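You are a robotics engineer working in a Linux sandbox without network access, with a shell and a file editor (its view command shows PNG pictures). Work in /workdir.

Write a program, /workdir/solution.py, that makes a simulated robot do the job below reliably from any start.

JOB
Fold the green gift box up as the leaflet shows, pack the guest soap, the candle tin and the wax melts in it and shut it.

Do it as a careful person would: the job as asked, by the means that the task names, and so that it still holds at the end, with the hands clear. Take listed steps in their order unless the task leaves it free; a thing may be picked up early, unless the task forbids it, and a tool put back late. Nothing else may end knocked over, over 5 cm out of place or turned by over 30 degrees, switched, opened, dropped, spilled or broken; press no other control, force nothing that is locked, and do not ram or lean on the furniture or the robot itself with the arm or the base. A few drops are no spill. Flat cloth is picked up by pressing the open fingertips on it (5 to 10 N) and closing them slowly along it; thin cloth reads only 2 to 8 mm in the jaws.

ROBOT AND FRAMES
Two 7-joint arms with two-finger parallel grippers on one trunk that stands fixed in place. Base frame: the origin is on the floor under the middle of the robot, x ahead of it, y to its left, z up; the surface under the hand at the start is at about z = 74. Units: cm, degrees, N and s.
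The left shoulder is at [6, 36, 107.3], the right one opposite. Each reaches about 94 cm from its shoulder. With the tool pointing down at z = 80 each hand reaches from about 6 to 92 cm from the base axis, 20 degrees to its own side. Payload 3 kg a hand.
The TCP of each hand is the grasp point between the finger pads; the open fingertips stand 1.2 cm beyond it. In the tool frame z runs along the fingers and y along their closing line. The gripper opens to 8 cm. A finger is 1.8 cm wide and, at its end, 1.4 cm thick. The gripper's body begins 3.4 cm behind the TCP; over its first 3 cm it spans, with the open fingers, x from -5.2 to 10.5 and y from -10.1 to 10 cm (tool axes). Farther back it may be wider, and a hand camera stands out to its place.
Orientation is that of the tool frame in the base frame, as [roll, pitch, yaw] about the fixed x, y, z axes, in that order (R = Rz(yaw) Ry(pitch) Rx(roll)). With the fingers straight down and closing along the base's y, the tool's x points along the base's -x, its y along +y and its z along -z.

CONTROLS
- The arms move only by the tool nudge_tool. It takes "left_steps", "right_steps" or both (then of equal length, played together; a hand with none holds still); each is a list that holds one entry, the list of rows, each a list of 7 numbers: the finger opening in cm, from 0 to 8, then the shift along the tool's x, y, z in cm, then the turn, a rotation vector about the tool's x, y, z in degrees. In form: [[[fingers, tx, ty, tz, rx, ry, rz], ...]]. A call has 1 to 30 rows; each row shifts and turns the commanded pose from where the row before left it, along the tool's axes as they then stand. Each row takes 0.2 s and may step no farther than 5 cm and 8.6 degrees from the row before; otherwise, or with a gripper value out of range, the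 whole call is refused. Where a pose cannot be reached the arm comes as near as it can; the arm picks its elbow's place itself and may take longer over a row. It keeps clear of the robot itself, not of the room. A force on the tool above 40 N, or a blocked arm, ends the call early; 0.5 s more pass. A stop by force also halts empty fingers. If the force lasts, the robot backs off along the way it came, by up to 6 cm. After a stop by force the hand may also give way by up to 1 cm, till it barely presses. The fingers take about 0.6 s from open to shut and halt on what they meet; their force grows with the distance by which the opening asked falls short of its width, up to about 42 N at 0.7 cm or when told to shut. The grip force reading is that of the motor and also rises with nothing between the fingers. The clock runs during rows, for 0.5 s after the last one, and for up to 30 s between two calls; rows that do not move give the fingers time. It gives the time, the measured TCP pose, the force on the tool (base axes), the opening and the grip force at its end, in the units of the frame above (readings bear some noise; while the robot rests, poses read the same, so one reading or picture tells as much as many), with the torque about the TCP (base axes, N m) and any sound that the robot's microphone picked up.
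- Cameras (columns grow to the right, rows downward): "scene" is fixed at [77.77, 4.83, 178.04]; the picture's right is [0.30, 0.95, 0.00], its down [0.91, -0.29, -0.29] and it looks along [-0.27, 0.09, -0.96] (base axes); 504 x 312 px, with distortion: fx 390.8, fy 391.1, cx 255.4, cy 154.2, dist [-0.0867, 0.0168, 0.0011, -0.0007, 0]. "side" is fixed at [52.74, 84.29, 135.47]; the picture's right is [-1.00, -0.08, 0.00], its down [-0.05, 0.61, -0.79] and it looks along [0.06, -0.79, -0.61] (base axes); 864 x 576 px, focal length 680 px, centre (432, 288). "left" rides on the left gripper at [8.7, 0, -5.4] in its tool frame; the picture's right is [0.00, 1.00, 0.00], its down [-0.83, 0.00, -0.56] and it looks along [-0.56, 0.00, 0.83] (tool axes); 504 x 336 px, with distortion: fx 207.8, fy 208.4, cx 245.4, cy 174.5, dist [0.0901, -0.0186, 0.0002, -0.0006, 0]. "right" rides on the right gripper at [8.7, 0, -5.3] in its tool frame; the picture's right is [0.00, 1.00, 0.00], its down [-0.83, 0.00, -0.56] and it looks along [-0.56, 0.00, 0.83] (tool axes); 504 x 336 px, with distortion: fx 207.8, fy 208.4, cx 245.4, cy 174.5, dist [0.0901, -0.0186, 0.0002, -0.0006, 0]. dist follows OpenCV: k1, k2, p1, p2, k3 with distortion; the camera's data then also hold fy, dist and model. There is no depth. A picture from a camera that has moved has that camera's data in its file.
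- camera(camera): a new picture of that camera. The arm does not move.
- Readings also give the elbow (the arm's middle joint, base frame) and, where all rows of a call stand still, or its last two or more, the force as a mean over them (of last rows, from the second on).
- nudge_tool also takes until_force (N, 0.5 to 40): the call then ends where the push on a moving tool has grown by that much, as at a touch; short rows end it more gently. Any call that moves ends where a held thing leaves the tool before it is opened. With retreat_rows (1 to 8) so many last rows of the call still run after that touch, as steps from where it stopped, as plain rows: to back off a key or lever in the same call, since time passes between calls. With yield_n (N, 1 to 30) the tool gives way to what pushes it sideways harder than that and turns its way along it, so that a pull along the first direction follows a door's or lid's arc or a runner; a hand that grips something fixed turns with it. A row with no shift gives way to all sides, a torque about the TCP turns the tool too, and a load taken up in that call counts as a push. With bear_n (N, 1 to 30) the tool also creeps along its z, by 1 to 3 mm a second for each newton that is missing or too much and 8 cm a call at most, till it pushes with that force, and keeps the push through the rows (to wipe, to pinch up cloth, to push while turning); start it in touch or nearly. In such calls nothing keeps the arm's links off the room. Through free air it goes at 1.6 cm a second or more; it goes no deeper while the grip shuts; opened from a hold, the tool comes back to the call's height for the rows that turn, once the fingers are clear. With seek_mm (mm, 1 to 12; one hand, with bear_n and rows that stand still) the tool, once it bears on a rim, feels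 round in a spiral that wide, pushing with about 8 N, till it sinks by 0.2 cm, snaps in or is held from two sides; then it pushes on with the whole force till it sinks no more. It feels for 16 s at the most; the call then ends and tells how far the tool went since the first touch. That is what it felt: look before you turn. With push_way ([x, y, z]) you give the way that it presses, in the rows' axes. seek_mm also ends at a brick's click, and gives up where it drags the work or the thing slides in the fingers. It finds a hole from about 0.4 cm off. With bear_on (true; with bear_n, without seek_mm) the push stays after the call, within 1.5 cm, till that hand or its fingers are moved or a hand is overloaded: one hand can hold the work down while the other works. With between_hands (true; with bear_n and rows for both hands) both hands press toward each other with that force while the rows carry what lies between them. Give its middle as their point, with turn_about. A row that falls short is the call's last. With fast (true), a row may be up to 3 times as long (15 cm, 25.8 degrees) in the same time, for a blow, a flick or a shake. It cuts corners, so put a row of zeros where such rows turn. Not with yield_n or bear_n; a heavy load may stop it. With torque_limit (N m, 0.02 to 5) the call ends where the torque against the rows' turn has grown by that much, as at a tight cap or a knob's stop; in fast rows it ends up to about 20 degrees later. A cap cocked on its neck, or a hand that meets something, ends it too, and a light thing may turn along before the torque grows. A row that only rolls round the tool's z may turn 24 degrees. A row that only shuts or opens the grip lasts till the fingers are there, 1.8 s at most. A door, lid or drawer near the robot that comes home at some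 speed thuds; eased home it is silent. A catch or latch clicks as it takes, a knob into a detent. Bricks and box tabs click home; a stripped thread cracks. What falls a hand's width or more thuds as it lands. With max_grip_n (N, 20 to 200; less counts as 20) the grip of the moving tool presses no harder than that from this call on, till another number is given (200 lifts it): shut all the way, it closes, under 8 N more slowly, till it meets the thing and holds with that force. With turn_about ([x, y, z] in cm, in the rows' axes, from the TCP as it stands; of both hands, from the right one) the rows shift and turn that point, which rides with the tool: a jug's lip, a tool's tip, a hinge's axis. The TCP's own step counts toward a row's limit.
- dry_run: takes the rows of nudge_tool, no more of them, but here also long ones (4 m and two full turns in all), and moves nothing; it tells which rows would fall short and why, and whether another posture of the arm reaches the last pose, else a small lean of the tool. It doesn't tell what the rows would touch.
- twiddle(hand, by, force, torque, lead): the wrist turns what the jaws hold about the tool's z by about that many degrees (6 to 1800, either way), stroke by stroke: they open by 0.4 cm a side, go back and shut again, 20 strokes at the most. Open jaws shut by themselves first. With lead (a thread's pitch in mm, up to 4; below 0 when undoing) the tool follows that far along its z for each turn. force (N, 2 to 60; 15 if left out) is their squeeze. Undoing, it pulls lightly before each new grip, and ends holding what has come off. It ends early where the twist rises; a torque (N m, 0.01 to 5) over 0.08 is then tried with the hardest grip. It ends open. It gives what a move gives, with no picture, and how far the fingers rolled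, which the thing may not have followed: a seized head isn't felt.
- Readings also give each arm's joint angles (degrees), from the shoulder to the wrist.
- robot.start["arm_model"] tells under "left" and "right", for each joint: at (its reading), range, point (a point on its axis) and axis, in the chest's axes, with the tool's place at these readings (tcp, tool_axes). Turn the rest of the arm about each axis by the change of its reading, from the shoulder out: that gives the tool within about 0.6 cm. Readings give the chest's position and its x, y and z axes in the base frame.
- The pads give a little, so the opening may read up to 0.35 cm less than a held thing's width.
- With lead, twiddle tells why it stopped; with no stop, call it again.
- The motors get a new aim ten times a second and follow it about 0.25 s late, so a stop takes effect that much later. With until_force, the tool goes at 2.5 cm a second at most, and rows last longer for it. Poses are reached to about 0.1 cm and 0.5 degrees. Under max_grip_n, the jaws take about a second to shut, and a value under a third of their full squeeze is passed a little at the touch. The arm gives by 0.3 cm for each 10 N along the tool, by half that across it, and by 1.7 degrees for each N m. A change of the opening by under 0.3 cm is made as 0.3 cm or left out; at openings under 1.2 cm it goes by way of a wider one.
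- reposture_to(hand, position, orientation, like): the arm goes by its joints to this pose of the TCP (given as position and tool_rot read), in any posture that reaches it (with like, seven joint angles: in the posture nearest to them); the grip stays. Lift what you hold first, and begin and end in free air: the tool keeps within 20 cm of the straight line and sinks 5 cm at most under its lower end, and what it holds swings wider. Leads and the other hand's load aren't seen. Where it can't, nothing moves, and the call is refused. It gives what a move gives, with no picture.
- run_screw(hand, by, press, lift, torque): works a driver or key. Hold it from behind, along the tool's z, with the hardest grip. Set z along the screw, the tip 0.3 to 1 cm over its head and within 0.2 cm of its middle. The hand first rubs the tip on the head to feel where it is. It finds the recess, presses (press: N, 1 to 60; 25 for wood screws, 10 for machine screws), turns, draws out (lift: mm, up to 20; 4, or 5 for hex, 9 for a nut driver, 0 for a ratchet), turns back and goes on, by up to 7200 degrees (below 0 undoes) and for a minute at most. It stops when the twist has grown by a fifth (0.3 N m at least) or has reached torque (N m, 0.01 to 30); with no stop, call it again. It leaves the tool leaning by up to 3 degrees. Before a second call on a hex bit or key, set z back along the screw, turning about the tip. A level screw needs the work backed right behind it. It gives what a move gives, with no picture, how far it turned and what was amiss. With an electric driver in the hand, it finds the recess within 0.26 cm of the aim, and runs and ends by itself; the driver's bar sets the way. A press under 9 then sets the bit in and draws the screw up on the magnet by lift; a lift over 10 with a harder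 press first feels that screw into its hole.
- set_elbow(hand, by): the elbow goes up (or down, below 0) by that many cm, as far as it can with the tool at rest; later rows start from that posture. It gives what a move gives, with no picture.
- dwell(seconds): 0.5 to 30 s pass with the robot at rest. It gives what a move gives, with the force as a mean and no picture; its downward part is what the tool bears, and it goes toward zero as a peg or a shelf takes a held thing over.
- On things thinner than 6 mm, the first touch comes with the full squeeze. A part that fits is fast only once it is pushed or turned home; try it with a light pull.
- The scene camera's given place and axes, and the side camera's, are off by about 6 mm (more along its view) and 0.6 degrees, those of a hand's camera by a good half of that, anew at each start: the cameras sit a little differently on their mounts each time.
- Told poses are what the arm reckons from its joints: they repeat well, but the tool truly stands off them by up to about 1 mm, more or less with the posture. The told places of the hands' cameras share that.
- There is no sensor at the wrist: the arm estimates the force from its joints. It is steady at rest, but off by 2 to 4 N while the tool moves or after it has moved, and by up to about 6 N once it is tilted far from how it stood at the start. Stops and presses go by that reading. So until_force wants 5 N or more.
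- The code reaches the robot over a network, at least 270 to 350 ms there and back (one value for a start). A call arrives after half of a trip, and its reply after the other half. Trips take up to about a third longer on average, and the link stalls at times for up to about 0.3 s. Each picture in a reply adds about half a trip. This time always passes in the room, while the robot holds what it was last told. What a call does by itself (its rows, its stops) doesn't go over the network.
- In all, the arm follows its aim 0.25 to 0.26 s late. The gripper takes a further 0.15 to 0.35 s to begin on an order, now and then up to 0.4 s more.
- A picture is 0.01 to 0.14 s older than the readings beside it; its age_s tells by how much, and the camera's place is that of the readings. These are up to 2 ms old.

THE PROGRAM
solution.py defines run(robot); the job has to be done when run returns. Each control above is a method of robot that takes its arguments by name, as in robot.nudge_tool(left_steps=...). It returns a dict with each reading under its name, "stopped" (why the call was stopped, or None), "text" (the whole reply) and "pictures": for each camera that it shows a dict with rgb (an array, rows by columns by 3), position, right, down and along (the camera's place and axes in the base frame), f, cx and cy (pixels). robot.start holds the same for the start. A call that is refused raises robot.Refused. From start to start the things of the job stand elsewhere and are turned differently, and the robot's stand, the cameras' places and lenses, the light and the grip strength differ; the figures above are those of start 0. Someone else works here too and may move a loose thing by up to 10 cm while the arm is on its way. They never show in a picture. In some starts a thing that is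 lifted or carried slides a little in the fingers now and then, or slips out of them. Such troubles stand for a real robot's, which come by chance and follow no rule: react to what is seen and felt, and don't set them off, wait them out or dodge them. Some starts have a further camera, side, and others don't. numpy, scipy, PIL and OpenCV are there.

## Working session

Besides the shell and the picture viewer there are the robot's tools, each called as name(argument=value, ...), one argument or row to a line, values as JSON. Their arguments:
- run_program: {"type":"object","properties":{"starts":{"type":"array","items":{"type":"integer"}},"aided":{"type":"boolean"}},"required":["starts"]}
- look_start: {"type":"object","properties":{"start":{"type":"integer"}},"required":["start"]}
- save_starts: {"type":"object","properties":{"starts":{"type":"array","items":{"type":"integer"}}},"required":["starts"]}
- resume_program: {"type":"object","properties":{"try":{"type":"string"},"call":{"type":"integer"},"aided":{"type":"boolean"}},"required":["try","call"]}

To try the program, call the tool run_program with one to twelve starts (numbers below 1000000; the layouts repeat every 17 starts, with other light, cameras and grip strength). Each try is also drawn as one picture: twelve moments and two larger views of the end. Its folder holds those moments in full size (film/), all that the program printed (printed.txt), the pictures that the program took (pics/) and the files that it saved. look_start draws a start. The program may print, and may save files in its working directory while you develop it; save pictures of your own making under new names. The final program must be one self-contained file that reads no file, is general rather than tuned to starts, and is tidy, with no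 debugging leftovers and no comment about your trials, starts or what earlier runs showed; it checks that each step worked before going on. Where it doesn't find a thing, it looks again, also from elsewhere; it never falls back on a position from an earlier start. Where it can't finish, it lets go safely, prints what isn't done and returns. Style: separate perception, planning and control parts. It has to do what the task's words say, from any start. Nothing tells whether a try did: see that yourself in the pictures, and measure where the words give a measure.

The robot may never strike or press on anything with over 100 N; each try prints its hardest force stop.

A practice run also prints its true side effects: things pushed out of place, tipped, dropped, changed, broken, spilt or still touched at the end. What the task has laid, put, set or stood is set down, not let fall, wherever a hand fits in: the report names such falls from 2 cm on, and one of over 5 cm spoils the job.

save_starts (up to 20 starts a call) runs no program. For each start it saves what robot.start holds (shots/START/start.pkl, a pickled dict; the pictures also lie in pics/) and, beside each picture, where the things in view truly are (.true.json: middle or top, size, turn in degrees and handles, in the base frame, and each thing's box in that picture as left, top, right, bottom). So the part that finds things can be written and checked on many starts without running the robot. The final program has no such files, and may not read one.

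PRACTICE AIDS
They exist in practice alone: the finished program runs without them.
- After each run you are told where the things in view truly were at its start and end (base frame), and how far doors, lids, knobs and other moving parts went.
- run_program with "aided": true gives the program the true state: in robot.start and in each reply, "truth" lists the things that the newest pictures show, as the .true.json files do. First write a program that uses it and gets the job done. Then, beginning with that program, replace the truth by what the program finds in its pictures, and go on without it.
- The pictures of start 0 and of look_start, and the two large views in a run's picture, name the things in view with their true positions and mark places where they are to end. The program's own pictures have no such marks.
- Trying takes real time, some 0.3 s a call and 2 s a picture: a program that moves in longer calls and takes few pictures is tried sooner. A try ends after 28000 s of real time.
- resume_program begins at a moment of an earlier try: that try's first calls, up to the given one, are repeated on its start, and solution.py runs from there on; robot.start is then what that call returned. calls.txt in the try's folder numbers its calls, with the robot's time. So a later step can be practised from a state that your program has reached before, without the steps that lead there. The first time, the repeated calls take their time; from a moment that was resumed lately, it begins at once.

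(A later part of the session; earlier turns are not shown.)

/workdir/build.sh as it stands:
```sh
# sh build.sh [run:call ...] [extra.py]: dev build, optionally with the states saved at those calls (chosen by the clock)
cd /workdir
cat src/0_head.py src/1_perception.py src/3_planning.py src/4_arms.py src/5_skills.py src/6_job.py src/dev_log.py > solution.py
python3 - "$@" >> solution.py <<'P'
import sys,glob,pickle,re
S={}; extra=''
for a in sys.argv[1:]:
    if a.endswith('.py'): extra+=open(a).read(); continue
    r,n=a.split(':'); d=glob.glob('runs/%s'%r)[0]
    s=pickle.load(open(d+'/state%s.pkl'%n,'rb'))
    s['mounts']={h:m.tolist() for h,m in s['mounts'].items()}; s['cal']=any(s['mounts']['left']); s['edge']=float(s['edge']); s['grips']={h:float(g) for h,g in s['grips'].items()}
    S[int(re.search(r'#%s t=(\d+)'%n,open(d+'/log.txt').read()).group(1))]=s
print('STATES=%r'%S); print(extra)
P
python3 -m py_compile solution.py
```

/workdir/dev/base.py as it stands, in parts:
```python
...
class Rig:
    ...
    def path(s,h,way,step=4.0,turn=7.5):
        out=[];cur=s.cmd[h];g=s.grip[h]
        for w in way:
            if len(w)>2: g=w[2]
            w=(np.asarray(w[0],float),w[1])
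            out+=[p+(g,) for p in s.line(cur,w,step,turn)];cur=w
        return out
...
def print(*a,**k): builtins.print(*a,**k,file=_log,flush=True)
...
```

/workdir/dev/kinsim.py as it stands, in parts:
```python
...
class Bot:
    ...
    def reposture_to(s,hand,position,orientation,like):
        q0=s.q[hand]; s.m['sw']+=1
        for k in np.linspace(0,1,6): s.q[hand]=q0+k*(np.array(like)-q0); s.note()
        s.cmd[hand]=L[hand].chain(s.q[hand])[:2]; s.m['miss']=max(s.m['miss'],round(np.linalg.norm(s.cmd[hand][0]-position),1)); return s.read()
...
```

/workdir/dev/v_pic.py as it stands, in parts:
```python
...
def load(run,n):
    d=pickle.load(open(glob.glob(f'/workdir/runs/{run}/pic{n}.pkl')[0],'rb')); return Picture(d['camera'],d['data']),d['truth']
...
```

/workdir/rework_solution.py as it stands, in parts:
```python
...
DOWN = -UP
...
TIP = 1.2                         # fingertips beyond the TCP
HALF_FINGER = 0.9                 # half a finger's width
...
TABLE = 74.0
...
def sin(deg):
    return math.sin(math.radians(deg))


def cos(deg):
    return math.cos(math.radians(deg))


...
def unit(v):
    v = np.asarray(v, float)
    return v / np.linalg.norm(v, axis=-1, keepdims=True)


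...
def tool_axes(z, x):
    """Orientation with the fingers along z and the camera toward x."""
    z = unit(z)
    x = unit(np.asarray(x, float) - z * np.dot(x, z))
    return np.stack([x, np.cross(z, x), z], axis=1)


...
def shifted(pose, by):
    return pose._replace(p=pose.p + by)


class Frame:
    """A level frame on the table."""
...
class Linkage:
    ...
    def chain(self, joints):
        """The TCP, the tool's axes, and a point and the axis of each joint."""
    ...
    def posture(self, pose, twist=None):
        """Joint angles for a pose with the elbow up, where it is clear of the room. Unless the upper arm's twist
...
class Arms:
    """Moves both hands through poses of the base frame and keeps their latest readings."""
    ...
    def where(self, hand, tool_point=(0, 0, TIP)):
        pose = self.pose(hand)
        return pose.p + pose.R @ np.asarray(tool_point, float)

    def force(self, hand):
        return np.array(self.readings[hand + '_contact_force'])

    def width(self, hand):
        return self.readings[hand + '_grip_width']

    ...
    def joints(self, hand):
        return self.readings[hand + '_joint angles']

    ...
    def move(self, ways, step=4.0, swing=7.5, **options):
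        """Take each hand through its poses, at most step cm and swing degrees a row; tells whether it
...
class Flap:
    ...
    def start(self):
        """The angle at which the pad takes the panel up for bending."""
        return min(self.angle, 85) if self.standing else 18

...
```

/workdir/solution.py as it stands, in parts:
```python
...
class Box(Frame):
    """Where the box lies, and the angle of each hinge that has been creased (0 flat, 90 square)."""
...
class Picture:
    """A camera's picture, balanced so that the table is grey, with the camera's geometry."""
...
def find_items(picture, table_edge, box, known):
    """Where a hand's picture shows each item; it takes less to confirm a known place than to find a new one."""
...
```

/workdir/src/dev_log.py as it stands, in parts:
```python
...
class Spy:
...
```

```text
truly, parts that move: green gift box back wall turns from 90 (shut) to 0 (open) degrees: -0 at the start, -0.6 to 90.5 on the way, 87.5 at the end; green gift box right back ear turns from 90 (shut) to 0 (open) degrees: 0 at the start, -16.2 to 167.5 on the way, 89.4 at the end; green gift box right side turns from 90 (shut) to 0 (open) degrees: -0 at the start, -0 to 144.6 on the way, 89.3 at the end; green gift box lid turns from 90 (shut) to 0 (open) degrees: 0 at the start, -1.3 to 92.8 on the way, 92.8 at the end; green gift box right lid wing turns from 90 (shut) to 0 (open) degrees: 0 at the start, 0 to 162.4 on the way, 89.3 at the end; green gift box left back ear turns from 90 (shut) to 0 (open) degrees: 0 at the start, -5.2 to 167.3 on the way, 89.4 at the end; green gift box left side turns from 90 (shut) to 0 (open) degrees: -0 at the start, -0 to 139 on the way, 89.3 at the end; green gift box front wall turns from 90 (shut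) to 0 (open) degrees: -0 at the start, -0.1 to 90.7 on the way, 89.4 at the end
The box is folded, packed and shut.

start 411: the program ran to its end; ended at 949 s after 424 calls; force stops 0; side effects: none; picture: runs/127_start411/film.png
truly, at the start (base frame, cm): green gift box middle [65.1, 7.7, 74.1], turned -12.0 degrees; guest soap middle [53.3, -17.6, 75.1], turned -57.0 degrees; green gift box inside top [65.1, 7.8, 74.3], turned -12.0 degrees; candle tin middle [53.4, -33.8, 75.1], turned 172.0 degrees; wax melts middle [63.9, -21.4, 75.0], turned -1.0 degrees; green gift box left side middle [54.7, 9.9, 74.1], turned to -0.0 degrees (shut 90.0, open 0.0); green gift box left back ear middle [57.1, 20.8, 74.1], turned to 0.0 degrees (shut 90.0, open 0.0); green gift box left front ear middle [52.3, -1.1, 74.1], turned to -0.0 degrees (shut 90.0, open 0.0); green gift box back wall middle [67.5, 18.6, 74.1], turned to -0.0 degrees (shut 90.0, open 0.0); green gift box front wall middle [62.7, -3.3, 74.1], turned to -0.0 degrees (shut 90.0, open 0.0); green gift box wall top middle [62.1, -6.0, 74.1], turned to -0.0 degrees (shut 90.0, open 0.0); green gift box inner wall middle [61.5, -8.8, 74.1], turned to 0.0 degrees (shut 90.0, open 0.0); green gift box left lid wing middle [60.4, 31.4, 74.1], turned to 0.0 degrees (shut 90.0, open 0.0); green gift box right side middle [75.5, 5.4, 74.1], turned to -0.0 degrees (shut 90.0, open 0.0); green gift box lid middle [69.8, 29.0, 74.1], turned to 0.0 degrees (shut 90.0, open 0.0); green gift box right back ear middle [77.9, 16.3, 74.1], turned to 0.0 degrees (shut 90.0, open 0.0)
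truly, at the end (base frame, cm): green gift box middle [58.7, 4.3, 74.1], turned -1.0 degrees; green gift box inside top [58.8, 4.5, 74.3], turned -1.0 degrees; wax melts middle [58.7, 0.7, 75.3], turned -91.0 degrees; green gift box wall top middle [58.5, -4.0, 79.2], turned to 89.2 degrees (shut 90.0, open 0.0); green gift box right front ear middle [63.8, -4.2, 76.7], turned to 89.6 degrees (shut 90.0, open 0.0); green gift box lid flap middle [58.6, -3.2, 76.9], turned to 86.6 degrees (shut 90.0, open 0.0); green gift box front wall middle [58.5, -4.4, 76.7], turned to 89.4 degrees (shut 90.0, open 0.0); green gift box inner wall middle [58.5, -3.6, 76.7], turned to 90.0 degrees (shut 90.0, open 0.0); green gift box lid middle [58.8, 5.0, 79.1], turned to 93.1 degrees (shut 90.0, open 0.0); green gift box left front ear middle [53.3, -3.9, 76.7], turned to 89.6 degrees (shut 90.0, open 0.0); green gift box right lid wing middle [66.4, 4.5, 77.1], turned to 90.9 degrees (shut 90.0, open 0.0); green gift box right side middle [66.9, 4.1, 76.7], turned to 89.3 degrees (shut 90.0, open 0.0); green gift box left lid wing middle [51.0, 4.9, 77.1], turned to 89.2 degrees (shut 90.0, open 0.0); green gift box left side middle [50.6, 4.5, 76.7], turned to 89.3 degrees (shut 90.0, open 0.0); green gift box right back ear middle [64.3, 12.5, 76.7], turned to 89.5 degrees (shut 90.0, open 0.0); green gift box back wall middle [59.0, 13.1, 76.7], turned to 87.5 degrees (shut 90.0, open 0.0)
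truly, parts that move: green gift box left side turns from 90 (shut) to 0 (open) degrees: -0 at the start, -0 to 141.3 on the way, 89.3 at the end; green gift box left back ear turns from 90 (shut) to 0 (open) degrees: 0 at the start, -9 to 171 on the way, 89.5 at the end; green gift box left front ear turns from 90 (shut) to 0 (open) degrees: -0 at the start, -8.9 to 168.2 on the way, 89.6 at the end; green gift box back wall turns from 90 (shut) to 0 (open) degrees: -0 at the start, -0.9 to 90.5 on the way, 87.5 at the end; green gift box front wall turns from 90 (shut) to 0 (open) degrees: -0 at the start, -0.1 to 90.6 on the way, 89.4 at the end; green gift box wall top turns from 90 (shut) to 0 (open) degrees: -0 at the start, -0 to 97.6 on the way, 89.2 at the end; green gift box inner wall turns from 90 (shut) to 0 (open) degrees: 0 at the start, 0 to 106.3 on the way, 90 at the end; green gift box left lid wing turns from 90 (shut) to 0 (open) degrees: 0 at the start, 0 to 162.1 on the way, 89.2 at the end
Setback: stopped in row 25 (right hand): the held thing left the tool; the commanded pose is now the measured one
The box is folded, packed and shut.
```

```bash
cd /workdir && md5sum solution.py && ls runs/127_start407 runs/127_start407/pics | tail -50 && sed -n 1,5p runs/127_start407/calls.txt | cut -c1-300
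```

```text
243d36c7a37385e884f1af0585983f2e  solution.py
470_right.json
470_right.png
474_right.json
474_right.png
484_left.json
484_left.png
485_right.json
485_right.png
489_right.json
489_right.png
498_left.json
498_left.png
499_right.json
499_right.png
504_right.json
504_right.png
514_left.json
514_left.png
515_right.json
515_right.png
519_right.json
519_right.png
528_left.json
528_left.png
529_right.json
529_right.png
534_right.json
534_right.png
543_left.json
543_left.png
544_right.json
544_right.png
548_right.json
548_right.png
557_left.json
557_left.png
558_right.json
558_right.png
563_right.json
563_right.png
572_left.json
572_left.png
573_right.json
573_right.png
577_right.json
577_right.png
586_left.json
586_left.png
587_right.json
587_right.png
1 6.3 s nudge_tool
2 7.9 s reposture_to
3 10.4 s reposture_to
4 11.7 s nudge_tool
5 12.9 s reposture_to
```

View /workdir/runs/127_start407/film.png

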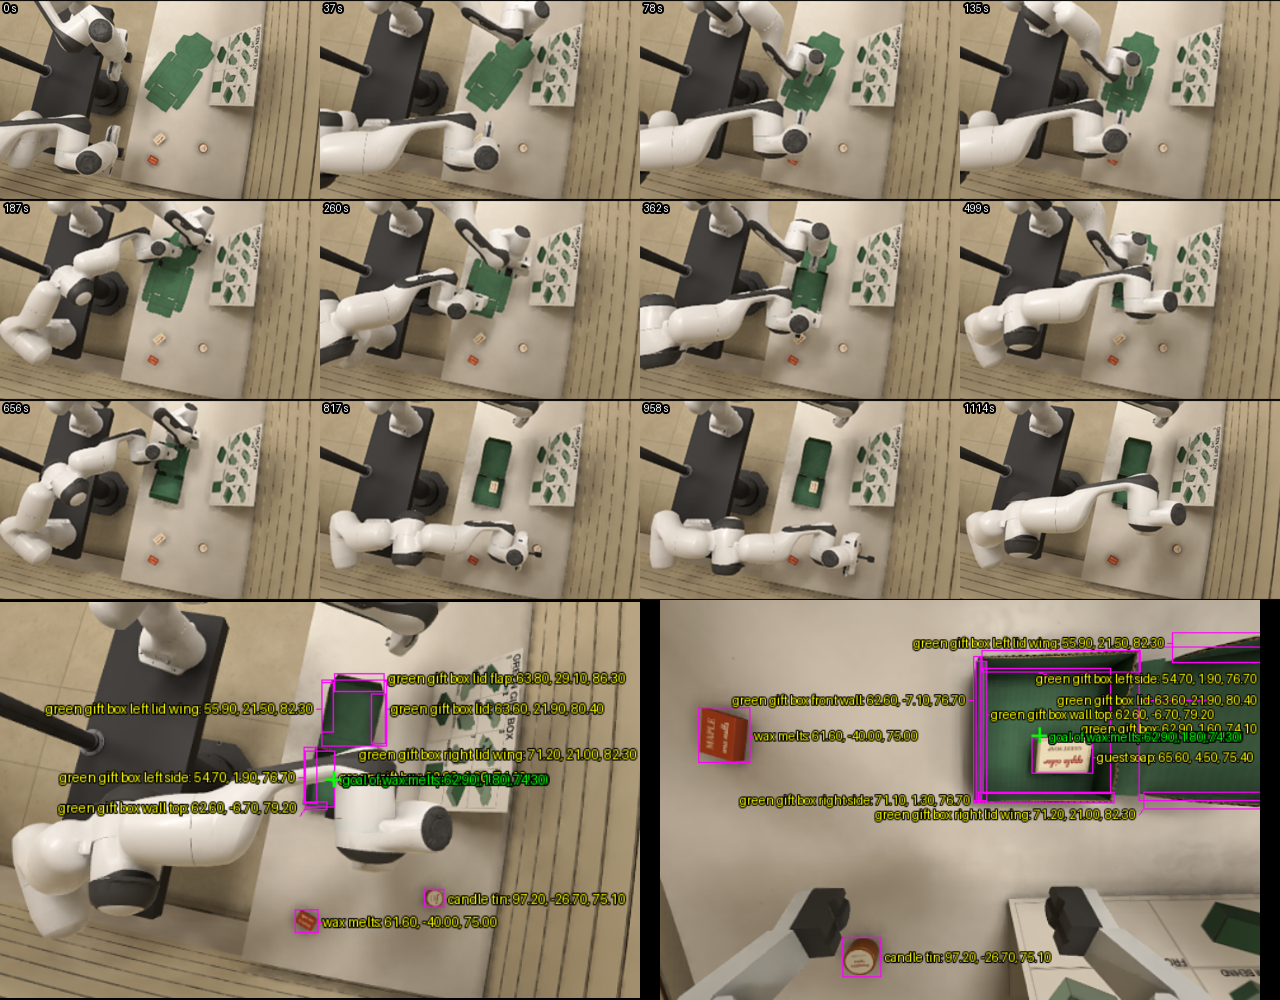

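```bash
cd /workdir && awk '$2>760 && $2<880' runs/127_start407/calls.txt | tr '\n' ';' ; echo; ls runs/127_start407/pics | grep right.png | tail -32 | tr '\n' ' '; cat > dev/where_tin.py <<'P'
import sys, json, glob, numpy as np
from PIL import Image
sys.path.insert(0,'/workdir')
import solution as S
d=sys.argv[1]
fs=sorted(glob.glob(d+'/pics/*_right.png'))
fs=[f for f in fs if int(f.split('/')[-1][:3])>=int(sys.argv[2])][:int(sys.argv[3])]
ims=[]
for f in fs:
    j=json.load(open(f[:-4]+'.json')); j['rgb']=np.array(Image.open(f).convert('RGB'))
    p=S.Picture('right',j)
    it=S.find_items(p,44,S.Box(62.9,1.6,-2,locked=True),{})
    print(f[-13:], np.round(j['position'],1), {k:np.round(v.origin[:2],1).tolist() for k,v in it.items()})
    ims.append(j['rgb'])
while len(ims)%3: ims.append(ims[0]*0)
Image.fromarray(np.vstack([np.hstack(ims[i:i+3]) for i in range(0,len(ims),3)])).save('/workdir/v/tin.png')
P
python3 dev/where_tin.py runs/127_start407 410 9
```

```text
355 761.4 s nudge_tool;356 763.1 s nudge_tool;357 769.3 s nudge_tool;358 774.7 s nudge_tool;359 776.8 s nudge_tool;360 778.6 s nudge_tool;361 780.8 s nudge_tool;362 783.5 s reposture_to;363 785.2 s nudge_tool;364 785.5 s camera;365 786.0 s camera;366 788.4 s reposture_to;367 794.0 s reposture_to;368 795.8 s nudge_tool;369 796.1 s camera;370 798.3 s nudge_tool;371 798.6 s camera;372 800.3 s nudge_tool;373 801.3 s nudge_tool;374 801.6 s camera;375 803.4 s nudge_tool;376 807.4 s nudge_tool;377 813.6 s nudge_tool;378 815.2 s nudge_tool;379 816.7 s nudge_tool;380 818.2 s reposture_to;381 823.9 s reposture_to;382 825.1 s nudge_tool;383 826.3 s reposture_to;384 827.9 s nudge_tool;385 828.2 s camera;386 828.7 s camera;387 831.2 s reposture_to;388 833.1 s reposture_to;389 835.1 s nudge_tool;390 835.4 s camera;391 837.6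 s reposture_to;392 842.4 s reposture_to;393 845.1 s nudge_tool;394 846.7 s nudge_tool;395 848.2 s nudge_tool;396 849.9 s reposture_to;397 855.7 s reposture_to;398 856.9 s nudge_tool;399 858.2 s reposture_to;400 859.2 s nudge_tool;401 859.6 s camera;402 860.1 s camera;403 862.5 s reposture_to;404 868.0 s reposture_to;405 870.1 s nudge_tool;406 870.4 s camera;407 872.6 s nudge_tool;408 874.4 s nudge_tool;409 875.8 s nudge_tool;410 877.3 s reposture_to;
338_right.png 348_right.png 377_right.png 395_right.png 399_right.png 401_right.png 403_right.png 417_right.png 421_right.png 423_right.png 426_right.png 439_right.png 443_right.png 455_right.png 460_right.png 470_right.png 474_right.png 485_right.png 489_right.png 499_right.png 504_right.png 515_right.png 519_right.png 529_right.png 534_right.png 544_right.png 548_right.png 558_right.png 563_right.png 573_right.png 577_right.png 587_right.png 417_right.png [ 61.8 -10.4 106. ] {'wax melts': [61.8, -40.1], 'guest soap': [65.8, 4.5]}
421_right.png [ 95.6 -28.   98.9] {'candle tin': [88.9, -27.4]}
423_right.png [ 95.2 -27.8  90.8] {'candle tin': [88.8, -27.4]}
426_right.png [ 95.2 -27.6  90.8] {'candle tin': [88.9, -27.4]}
439_right.png [ 61.8 -10.3 106. ] {'guest soap': [65.7, 4.5], 'wax melts': [61.9, -40.3]}
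443_right.png [ 79.  -29.9  93.6] {'candle tin': [97.5, -26.8]}
455_right.png [ 61.8 -10.4 106.1] {'guest soap': [65.8, 4.5], 'wax melts': [61.8, -40.4]}
460_right.png [100.4 -27.2 100.4] {'candle tin': [97.2, -26.4]}
470_right.png [ 61.9 -10.3 106.1] {'wax melts': [62.0, -40.2], 'guest soap': [65.8, 4.4]}
```

View /workdir/v/tin.png

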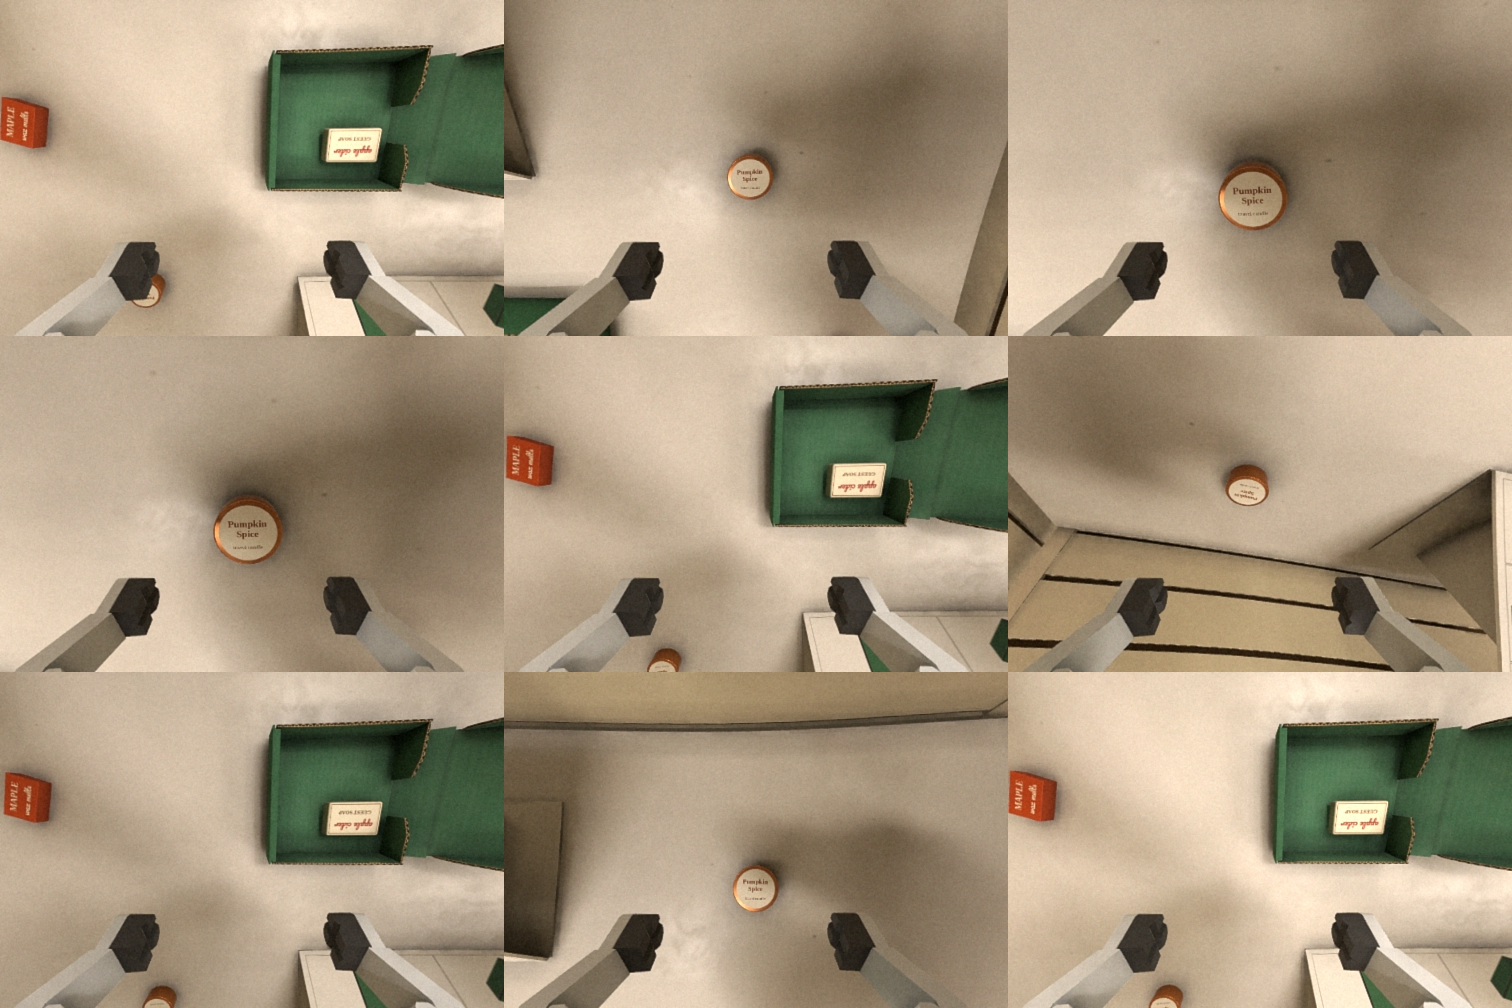

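```bash
cd /workdir && ls runs/127_start407 dev; cat src/dev_log.py; python3 - <<'P'
import pickle,numpy as np,glob
for s in (16,):
    for f in glob.glob('shots/%d/start.pkl'%s):
        st=pickle.load(open(f,'rb'))
        print(st['chest position'], st['chest axes'])
        m=st['arm_model']['right']
        for k in m: print(k, m[k])
P
```

```text
dev:
P.py
S.py
base.py
chroma.py
clear.py
comp.py
e1.py
e10.py
e11.py
e12.py
e13.py
e14.py
e15.py
e16.py
e17.py
e2.py
e3.py
e4.py
e5.py
e6.py
e7.py
e8.py
e9.py
ed.py
guard.py
guard2.py
iksim.py
itemmos.py
kin.py
kinsim.py
lay.pkl
lay.py
leaf.py
lint.py
load.py
mos.py
orth17.py
pack.py
sk.py
t_box.py
t_col.py
t_ear.py
t_ear2.py
t_ear3.py
t_false.py
t_items.py
t_lay.py
t_near.py
t_place.py
t_place2.py
t_plan.py
t_post.py
t_start.py
t_tin.py
t_tw.py
t_wing.py
v_fit.py
v_items.py
v_pic.py
v_shut.py
where_tin.py
x_arc.py
x_block.py
x_click.py
x_dry.py
x_dry2.py
x_ear.py
x_front.py
x_lift.py
x_nopack.py
x_roll.py
x_tolock.py

runs/127_start407:
calls.txt
film
film.png
pics
printed.txt
solution.py


import builtins, pickle, time, traceback
np.set_printoptions(precision=2, suppress=True, linewidth=200)
_f=open('log.txt','w'); _q=open('q.txt','w'); TRUTH={}; DEV={'n':0,'arms':None,'job':None,'pics':[]}
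NAMES={'right side':'far side','left side':'near side','lid flap':'flap','right lid wing':'far wing','left lid wing':'near wing','right front ear':'far front ear','left front ear':'near front ear','right back ear':'far back ear','left back ear':'near back ear'}
def _ab(k): return ''.join(w[0] for w in k.split()).upper().replace('FW','Fw' if k=='far wing' else 'FW').replace('NW','Nw')
def _note(r):
    t=r.get('truth')
    if t:
        for x in (t['things'] if isinstance(t,dict) else t):
            k=x['name'].replace('green gift box ',''); TRUTH[NAMES.get(k,k)]=dict(x,n=DEV['n'])
def true_box():
    b=TRUTH['green gift box']; return Box(b['centre'][0],b['centre'][1],b['yaw'],{k:v['now'] for k,v in TRUTH.items() if 'now' in v and abs(v['now'])>2})
def say(*a): builtins.print(*a,file=_f,flush=True)
def _ang(d): return ' '.join('%s=%.0f'%(_ab(k),v) for k,v in sorted(d.items()) if abs(v)>0.4)
def log(tag,*more):
    a=DEV['arms']
    if 'green gift box' in TRUTH:
        B=true_box(); b=TRUTH['green gift box']
        tail=_ang({k:v['now'] for k,v in TRUTH.items() if 'now' in v and v['n']==DEV['n']})+f" {b['centre'][:2]} {b['yaw']} {b['tilt']}"
    else: B=DEV['job'].scene.box or Frame(0,0,0); tail=''
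    say(tag,*more,*[f"{h[0]}{B.local(a.where(h))} F{np.round(B.R.T@a.force(h))} g{a.width(h):.1f}" for h in HANDS],tail,'#%d'%DEV['n'])
def seen(box,pics):
    t=''
    if 'green gift box' in TRUTH:
        T=true_box(); t='err %s %.1f '%((box.origin-T.origin)[:2],box.yaw-T.yaw)+_ang({k:box[k]-v['now'] for k,v in TRUTH.items() if 'now' in v and v['n']>=DEV['n']-2 and abs(box[k]-v['now'])>4})
    say('SEEN %.2f'%np.mean(agreement(box,pics)),box.origin[:2],'%.1f'%box.yaw,'LOCKED'*box.locked,_ang(box.angles),t,'#%d'%DEV['n'])
def seen_items(scene,sightings):
    o=[]
    for n,f in scene.items.items():
        t=TRUTH.get(n); e='' if not t else ' e%.1f/%.0f'%(np.hypot(*(f.origin-t['centre'])[:2]),0 if ITEMS[n].round else wrapped(f.yaw-t['yaw'],180))
        o.append('%s%s%s %.0f%s'%(n[0],'*'*(n in sightings),scene.box.local(f.origin)[:2] if scene.inside(n) else f.origin[:2],f.yaw,e))
    say('ITEMS',*o,'#%d'%DEV['n'])
def stage(job,what,again):
    say('==',what,again,'#%d'%DEV['n'],'t=%.0f'%job.arms.readings['clock'])
    pickle.dump(dict(mounts=job.eyes.mounts,box=_box(job.scene.box),edge=job.scene.table_edge,leaflet=_fr(job.scene.leaflet),items={n:_fr(f) for n,f in job.scene.items.items()},clicks=job.arms.clicks,grips={h:p.grip for h,p in job.arms.aim.items()}),open('state%d.pkl'%DEV['n'],'wb'))
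def _fr(f): return (*map(float,f.origin[:2]),f.yaw)
def _box(b): return (*_fr(b),{k:float(v) for k,v in b.angles.items()},b.locked)
class Spy:
    def __init__(s,robot):
        s._r=robot; s.start=dict(robot.start); s.Refused=robot.Refused; s.elbow=0
        if 'arm_model' not in s.start: s.start.update(MODEL)
        _note(s.start)
    def __getattr__(s,name):
        def call(**k):
            r=getattr(s._r,name)(**k); DEV['n']+=1; old={n:TRUTH[n]['centre'] for n in (*ITEMS,'green gift box') if n in TRUTH}; _note(r)
            for n,c in old.items():
                d=np.array(TRUTH[n]['centre'])-c
                if np.linalg.norm(d)>2 and min(np.linalg.norm(DEV['arms'].where(h)-c) for h in HANDS)>9: say('MOVED',n,d,'#%d'%DEV['n'])
            if r.get('stopped') and 'as was asked' not in r['stopped']: say('STOP',r['stopped'][:200],'#%d'%DEV['n'])
            if r.get('heard'): say('HEARD',r['heard'],'#%d'%DEV['n'])
            e=r.get('right_elbow')
            if e: _q.write('%d %s %s %s\n'%(DEV['n'],name,*['%s e%s p%s'%(np.round(r[h+'_joint angles']).astype(int).tolist(),np.round(r[h+'_elbow']).astype(int).tolist(),np.round(r[h+'_position']).astype(int).tolist()) for h in HANDS])); _q.flush()
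            if e and e[1]<-40 and e[1]<s.elbow-2: say('ELBOW',e,'#%d'%DEV['n'])
            if e: s.elbow=e[1]
            if name=='camera': pickle.dump(dict(camera=k['camera'],data=r['pictures'][k['camera']],truth={k:dict(v) for k,v in TRUTH.items()}),open('pic%d.pkl'%DEV['n'],'wb'))
            return r
        return call
_nud=Arms._nudge
def _n(s,paths,options):
    st=_nud(s,paths,options)
    for h in paths:
        if np.linalg.norm(s.pose(h).p-s.aim[h].p)>0.8 and np.linalg.norm(s.force(h))<8: say('OFF',h,s.pose(h).p-s.aim[h].p,np.array(s.joints(h)).round(),'#%d'%DEV['n'])
    if st and 'out of reach' in st: say('SHORT',st[:200],'#%d'%DEV['n'])
    return st
Arms._nudge=_n
_job=Job.__init__
def _j(s,robot):
    _job(s,robot); DEV['job']=s; DEV['arms']=s.arms
    STATE=STATES[min(STATES,key=lambda t:abs(t-robot.start['clock']))] if STATES and robot.start['clock']>1 else None
    if STATE:
        c=s.scene; c.box=Box(*STATE['box']); c.table_edge=STATE['edge']; c.leaflet=Frame(*STATE['leaflet']); c.items={n:Frame(*f) for n,f in STATE['items'].items()}
        s.eyes.mounts={h:np.array(m) for h,m in STATE['mounts'].items()}; s.eyes.calibrated=STATE['cal']; s.arms.clicks=STATE['clicks']; s.eyes.survey=lambda *a:None
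        for h,g in STATE['grips'].items(): s.arms.aim[h]=s.arms.aim[h]._replace(grip=g)
Job.__init__=_j
_run=run
def run(robot):
    t=time.time()
    try: _run(Spy(robot))
    except Exception: say(traceback.format_exc()); raise
    log('END t=%.0f real=%.0f'%(DEV['arms'].readings['clock'],time.time()-t))
MODEL={'arm_model': {'left': {'at': [26.3, 17.86, 4.78, 101.19, -1.69, 60.98, 31.65], 'range': [[-164.0, 164.0], [-99.0, 99.0], [-164.0, 164.0], [6.0, 174.0], [-164.0, 164.0], [-33.0, 179.0], [-209.0, 119.0]], 'point': [[6.0, 36.0, 0.0], [6.0, 36.0, 0.0], [14.69, 31.71, 30.08], [21.4, 27.62, 27.56], [53.52, 8.1, 16.16], [53.52, 8.1, 16.16], [61.02, 3.48, 5.47]], 'axis': [[0.0, 0.0, -1.0], [0.443, 0.8965, 0.0], [-0.2749, 0.1359, -0.9518], [0.5126, 0.8583, -0.0256], [-0.7446, 0.4591, 0.4846], [0.5249, 0.8511, 0.0002], [-0.0007, 0.0002, 1.0]], 'slides': [False, False, False, False, False, False, False], 'tcp': [61.02, 3.48, -4.53], 'tool_axes': [[-1.0, 0.0003, -0.0007], [0.0003, 1.0, -0.0002], [0.0007, -0.0002, -1.0]]}, 'right': {'at': [-18.23, -11.81, 0.48, 142.41, 0.11, 49.37, -17.89], 'range': [[-164.0, 164.0], [-99.0, 99.0], [-164.0, 164.0], [6.0, 174.0], [-164.0, 164.0], [-33.0, 179.0], [-209.0, 119.0]], 'point': [[6.0, -36.0, 0.0], [6.0, -36.0, 0.0], [-0.15, -33.98, 30.93], [7.55, -36.44, 32.62], [40.42, -47.0, 13.9], [40.42, -47.0, 13.9], [48.8, -49.7, 3.21]], 'axis': [[0.0, 0.0, 1.0], [0.3128, 0.9498, 0.0], [-0.1945, 0.064, 0.9788], [0.3051, 0.9523, -0.0017], [0.7228, -0.2327, -0.6507], [0.3062, 0.952, -0.0003], [0.0006, -0.0005, -1.0]], 'slides': [False, False, False, False, False, False, False], 'tcp': [48.81, -49.71, -6.79], 'tool_axes': [[-1.0, -0.001, -0.0006], [-0.001, 1.0, -0.0005], [0.0006, -0.0005, -1.0]]}}, 'chest axes': [[1.0, 0.0, 0.0], [0.0, 1.0, 0.0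], [0.0, 0.0, 1.0]], 'chest position': [0.0, -0.0, 107.32]}
[-0.02, 0.01, 107.32] [[1.0, 0.0, 0.0], [0.0, 1.0, 0.0], [0.0, 0.0, 1.0]]
at [-2.05, -20.98, -0.11, 141.53, -0.08, 59.41, -2.15]
range [[-164.0, 164.0], [-99.0, 99.0], [-164.0, 164.0], [6.0, 174.0], [-164.0, 164.0], [-33.0, 179.0], [-209.0, 119.0]]
point [[6.0, -36.0, 0.0], [6.0, -36.0, 0.0], [-5.31, -35.6, 29.51], [2.39, -35.89, 32.46], [39.63, -37.28, 20.05], [39.63, -37.28, 20.05], [48.43, -37.61, 9.35]]
axis [[0.0, 0.0, 1.0], [0.0358, 0.9994, 0.0], [-0.3578, 0.0128, 0.9337], [0.0375, 0.9993, 0.0007], [0.8606, -0.032, -0.5082], [0.0369, 0.9993, -0.0005], [0.0008, -0.0005, -1.0]]
slides [False, False, False, False, False, False, False]
tcp [48.44, -37.61, -0.65]
tool_axes [[-1.0, -0.0006, -0.0007], [-0.0006, 1.0, -0.0005], [0.0008, -0.0005, -1.0]]
```

```bash
cd /workdir && cat > dev/x_tin.py <<'P'
def run(robot):
    r=Spy(robot); arms=Arms(r); DEV['arms']=arms
    def show(tag): print(tag, np.round(arms.where('right'),2), round(arms.width('right'),2), np.round(arms.force('right')), TRUTH.get('candle tin',{}).get('centre'), np.round(arms.joints('right')))
    show('start')
    aim=arms.aim['right']._replace(grip=8.0)
    for k in range(1,8):
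        arms.move({'right':[shifted(aim,k*7.1/7*DOWN)]},step=0.5); show(k)
    arms.move({'right':[arms.aim['right']._replace(grip=0.0)]*7},max_grip_n=20); show('grip')
P
sh build.sh dev/x_tin.py
```

```text
(no output)
```

resume_program(
  try="127_start407",
  call=374,
  aided=true,
)

```text
start 407: the program ran to its end; ended at 818 s after 8 calls; force stops 0; side effects: none; picture: runs/128_start407/film.png
truly, at the start (base frame, cm): green gift box middle [64.9, 9.3, 74.1], turned -25.0 degrees; guest soap middle [62.9, -27.1, 75.1], turned -127.0 degrees; green gift box inside top [65.0, 9.5, 74.3], turned -25.0 degrees; candle tin middle [89.0, -27.6, 75.1], turned -88.0 degrees; wax melts middle [61.6, -40.0, 75.0], turned 161.0 degrees; green gift box left front ear middle [50.5, 3.5, 74.1], turned to -0.0 degrees (shut 90.0, open 0.0); green gift box left side middle [55.2, 13.8, 74.1], turned to 0.0 degrees (shut 90.0, open 0.0); green gift box wall top middle [59.0, -3.4, 74.1], turned to -0.0 degrees (shut 90.0, open 0.0); green gift box front wall middle [60.2, -0.9, 74.1], turned to -0.0 degrees (shut 90.0, open 0.0); green gift box inner wall middle [57.9, -6.0, 74.1], turned to 0.0 degrees (shut 90.0, open 0.0); green gift box left back ear middle [59.9, 23.9, 74.1], turned to 0.0 degrees (shut 90.0, open 0.0)
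truly, at the end (base frame, cm): green gift box middle [62.9, 1.6, 74.1], turned -2.0 degrees; guest soap middle [65.6, 4.5, 75.4], turned -92.0 degrees; green gift box inside top [62.9, 1.8, 74.3], turned -2.0 degrees; candle tin middle [97.2, -26.7, 75.1], turned -85.0 degrees; wax melts middle [61.6, -40.0, 75.0], turned 161.0 degrees; green gift box lid flap middle [63.8, 29.1, 86.3], turned to 60.2 degrees (shut 90.0, open 0.0); green gift box right lid wing middle [71.2, 21.0, 82.3], turned to 90.8 degrees (shut 90.0, open 0.0); green gift box lid middle [63.6, 21.9, 80.4], turned to -0.3 degrees (shut 90.0, open 0.0); green gift box right front ear middle [67.9, -6.9, 76.7], turned to 89.6 degrees (shut 90.0, open 0.0); green gift box left lid wing middle [55.9, 21.5, 82.3], turned to 89.8 degrees (shut 90.0, open 0.0); green gift box front wall middle [62.6, -7.1, 76.7], turned to 89.4 degrees (shut 90.0, open 0.0); green gift box wall top middle [62.6, -6.7, 79.2], turned to 89.2 degrees (shut 90.0, open 0.0); green gift box inner wall middle [62.6, -6.4, 76.7], turned to 90.0 degrees (shut 90.0, open 0.0); green gift box right side middle [71.1, 1.3, 76.7], turned to 89.2 degrees (shut 90.0, open 0.0); green gift box left front ear middle [57.4, -6.6, 76.7], turned to 89.6 degrees (shut 90.0, open 0.0); green gift box back wall middle [63.3, 12.5, 75.4], turned to 28.5 degrees (shut 90.0, open 0.0)
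truly, parts that move: green gift box left front ear turns from 90 (shut) to 0 (open) degrees: -0 at the start, -6.7 to 172 on the way, 89.6 at the end; green gift box left side turns from 90 (shut) to 0 (open) degrees: 0 at the start, 0 to 140 on the way, 89.2 at the end; green gift box wall top turns from 90 (shut) to 0 (open) degrees: -0 at the start, -0.7 to 97.5 on the way, 89.2 at the end; green gift box front wall turns from 90 (shut) to 0 (open) degrees: -0 at the start, -0 to 90.6 on the way, 89.4 at the end; green gift box inner wall turns from 90 (shut) to 0 (open) degrees: 0 at the start, 0 to 106.7 on the way, 90 at the end; green gift box left back ear turns from 90 (shut) to 0 (open) degrees: 0 at the start, -6.8 to 169.8 on the way, 89.9 at the end; green gift box lid turns from 90 (shut) to 0 (open) degrees: 0 at the start, -1.6 to 14.5 on the way, -0.3 at the end; green gift box left lid wing turns from 90 (shut) to 0 (open) degrees: 0 at the start, 0 to 162.6 on the way, 89.8 at the end
start [ 88.86 -27.42  82.01] 7.97 [-0. -3. -1.] [89.0, -27.6, 75.1] [  18.   64.  -20.   60.   26.   41. -186.]
1 [ 88.89 -27.49  80.98] 7.97 [-1. -2.  1.] [93.8, -27.1, 75.1] [  18.   66.  -20.   60.   26.   41. -186.]
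2 [ 88.84 -27.48  79.94] 7.97 [ 2. -4.  1.] [97.2, -26.7, 75.1] [  18.   67.  -20.   59.   26.   40. -186.]
3 [ 88.88 -27.48  78.98] 7.97 [ 0. -4.  2.] [97.2, -26.7, 75.1] [  17.   68.  -19.   58.   26.   40. -185.]
4 [ 88.88 -27.44  77.98] 7.97 [ 1. -3.  1.] [97.2, -26.7, 75.1] [  17.   69.  -19.   57.   26.   39. -185.]
5 [ 88.79 -27.42  76.87] 7.97 [ 0. -3.  2.] [97.2, -26.7, 75.1] [  17.   70.  -19.   57.   25.   38. -185.]
6 [ 88.84 -27.49  75.93] 7.97 [ 1. -2.  1.] [97.2, -26.7, 75.1] [  18.   72.  -20.   55.   28.   39. -186.]
7 [ 88.85 -27.39  74.97] 7.97 [ 1. -4.  1.] [97.2, -26.7, 75.1] [  17.   74.  -20.   54.   28.   38. -186.]
grip [ 88.83 -27.4   74.92] 0.0 [ 1. -4.  1.] [97.2, -26.7, 75.1] [  17.   74.  -20.   54.   28.   38. -186.]
```

```bash
cd /workdir && cat > dev/x_tin.py <<'P'
def run(robot):
    r=Spy(robot); arms=Arms(r); DEV['arms']=arms
    sh=arms.linkage['right'].points[0]
    def show(tag):
        pts=arms.linkage['right'].chain(arms.joints('right'))[2]
        p=arms.where('right',(HALF_FINGER,0,TIP))
        print(tag, 'r=%.2f z=%.2f'%(np.linalg.norm((arms.where('right')-sh)[:2]),arms.where('right')[2]-TABLE), 'W=%.2f'%np.linalg.norm(pts[4]-sh), np.round(arms.force('right')), TRUTH.get('candle tin',{}).get('centre'), np.round(arms.joints('right')))
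    show('start')
    out=unit(np.array([97.2,-26.7,0])-sh*[1,1,0]); yaw=math.degrees(math.atan2(out[1],out[0]))
    F=Frame(sh[0],sh[1],yaw)
    def P(rr,z,lean,flip=1): return F.pose((rr,0,z),tool_axes([sin(lean),0,-cos(lean)],flip*U),0.0)
    arms.move({'right':[P(84,10,48)]}); show('a')
    for rr in (88,89,90,91,92):
        try: arms.move({'right':[P(rr,5,48)]},step=1)
        except Setback as e: print(str(e)[:160])
        show(rr)
    for rr in (88,89,90,91,92):
        pose=P(rr,5,48)
        try:
            arms.readings=r.reposture_to(hand='right',position=pose.p.tolist(),orientation=Rotation.from_matrix(pose.R).as_euler('xyz',degrees=True).tolist(),like=arms.linkage['right'].posture(pose).tolist())
        except r.Refused as e: print(str(e)[:200])
        show('rep %d'%rr)
P
sh build.sh dev/x_tin.py
```

```text
(no output)
```

resume_program(
  try="127_start407",
  call=374,
  aided=true,
)

```text
start 407: the program ran to its end; ended at 817 s after 11 calls; force stops 0; side effects: none; picture: runs/129_start407/film.png
truly, at the start (base frame, cm): green gift box middle [64.9, 9.3, 74.1], turned -25.0 degrees; guest soap middle [62.9, -27.1, 75.1], turned -127.0 degrees; green gift box inside top [65.0, 9.5, 74.3], turned -25.0 degrees; candle tin middle [89.0, -27.6, 75.1], turned -88.0 degrees; wax melts middle [61.6, -40.0, 75.0], turned 161.0 degrees; green gift box left front ear middle [50.5, 3.5, 74.1], turned to -0.0 degrees (shut 90.0, open 0.0); green gift box left side middle [55.2, 13.8, 74.1], turned to 0.0 degrees (shut 90.0, open 0.0); green gift box wall top middle [59.0, -3.4, 74.1], turned to -0.0 degrees (shut 90.0, open 0.0); green gift box front wall middle [60.2, -0.9, 74.1], turned to -0.0 degrees (shut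 90.0, open 0.0); green gift box inner wall middle [57.9, -6.0, 74.1], turned to 0.0 degrees (shut 90.0, open 0.0); green gift box left back ear middle [59.9, 23.9, 74.1], turned to 0.0 degrees (shut 90.0, open 0.0)
truly, at the end (base frame, cm): green gift box middle [62.9, 1.6, 74.1], turned -2.0 degrees; guest soap middle [65.6, 4.5, 75.4], turned -92.0 degrees; green gift box inside top [62.9, 1.8, 74.3], turned -2.0 degrees; candle tin middle [89.0, -27.6, 75.1], turned -88.0 degrees; wax melts middle [61.6, -40.0, 75.0], turned 161.0 degrees; green gift box lid flap middle [63.8, 29.1, 86.3], turned to 60.2 degrees (shut 90.0, open 0.0); green gift box right lid wing middle [71.2, 21.0, 82.3], turned to 90.8 degrees (shut 90.0, open 0.0); green gift box lid middle [63.6, 21.9, 80.4], turned to -0.3 degrees (shut 90.0, open 0.0); green gift box left lid wing middle [55.9, 21.5, 82.3], turned to 89.8 degrees (shut 90.0, open 0.0); green gift box right side middle [71.1, 1.3, 76.7], turned to 89.2 degrees (shut 90.0, open 0.0); green gift box back wall middle [63.3, 12.5, 75.4], turned to 28.5 degrees (shut 90.0, open 0.0); green gift box right back ear middle [68.6, 9.9, 76.7], turned to 87.4 degrees (shut 90.0, open 0.0); green gift box front wall middle [62.6, -7.1, 76.7], turned to 89.4 degrees (shut 90.0, open 0.0); green gift box wall top middle [62.6, -6.7, 79.2], turned to 89.2 degrees (shut 90.0, open 0.0); gift box leaflet middle [97.6, 19.0, 87.3], turned -89.0 degrees; green gift box inner wall middle [62.6, -6.4, 76.7], turned to 90.0 degrees (shut 90.0, open 0.0)
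truly, parts that move: green gift box left front ear turns from 90 (shut) to 0 (open) degrees: -0 at the start, -0 to -0 on the way, -0 at the end; green gift box left side turns from 90 (shut) to 0 (open) degrees: 0 at the start, 0 to 0 on the way, 0 at the end; green gift box wall top turns from 90 (shut) to 0 (open) degrees: -0 at the start, -0 to 89.2 on the way, 89.2 at the end; green gift box front wall turns from 90 (shut) to 0 (open) degrees: -0 at the start, -0 to 89.4 on the way, 89.4 at the end; green gift box inner wall turns from 90 (shut) to 0 (open) degrees: 0 at the start, 0 to 90 on the way, 90 at the end; green gift box left back ear turns from 90 (shut) to 0 (open) degrees: 0 at the start, 0 to 0 on the way, 0 at the end; green gift box lid flap turns from 90 (shut) to 0 (open) degrees: 60.2 at the start, 60.2 to 60.2 on the way, 60.2 at the end; green gift box right lid wing turns from 90 (shut) to 0 (open) degrees: 90.8 at the start, 90.8 to 90.8 on the way, 90.8 at the end
start r=83.31 z=7.99 W=68.87 [-0. -3. -1.] [89.0, -27.6, 75.1] [  18.   64.  -20.   60.   26.   41. -186.]
a r=83.93 z=9.93 W=63.99 [-1. -2. -1.] [89.0, -27.6, 75.1] [   7.   59.    2.   81.   21.   -9. -200.]
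88 r=87.91 z=4.95 W=68.87 [-0. -4.  1.] [89.0, -27.6, 75.1] [   8.   74.   -1.   60.   12.   -2. -190.]
89 r=88.93 z=5.05 W=69.80 [-1. -6.  0.] [89.0, -27.6, 75.1] [   8.   77.   -2.   55.   12.    0. -188.]
90 r=89.94 z=4.99 W=70.76 [ 0. -3.  2.] [89.0, -27.6, 75.1] [   8.   81.   -4.   48.   11.    4. -187.]
91 r=90.96 z=4.97 W=71.72 [ 1. -3. -0.] [89.0, -27.6, 75.1] [   8.   87.   -5.   36.   10.   10. -185.]
right hand out of reach, approached as far as the arm can: row 1 (row 1: the arm is stretched; short by 0.8 cm and 0.0 degrees)
92 r=91.16 z=4.99 W=71.90 [ 0. -4.  1.] [89.0, -27.6, 75.1] [   8.   90.   -6.   30.   10.   12. -184.]
rep 88 r=88.01 z=5.05 W=69.27 [ 0. -2. -2.] [89.0, -27.6, 75.1] [  11.   75.   -4.   58.   29.   -1. -204.]
rep 89 r=88.98 z=5.05 W=70.30 [ 1. -4.  3.] [89.0, -27.6, 75.1] [  14.   78.  -10.   51.   38.    3. -206.]
rep 90 r=89.99 z=4.97 W=71.32 [ 2. -4. -2.] [89.0, -27.6, 75.1] [  18.   85.  -23.   42.   51.   10. -206.]
rep 91 r=90.96 z=4.97 W=71.92 [-1. -2.  0.] [89.0, -27.6, 75.1] [  16.   92.  -28.   29.   46.   15. -196.]
it found no way there; nothing moved
rep 92 r=90.96 z=4.97 W=71.92 [-1. -2.  0.] [89.0, -27.6, 75.1] [  16.   92.  -28.   29.   46.   15. -196.]
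```

```bash
cd /workdir && sh build.sh && echo ok
```

```text
ok
```

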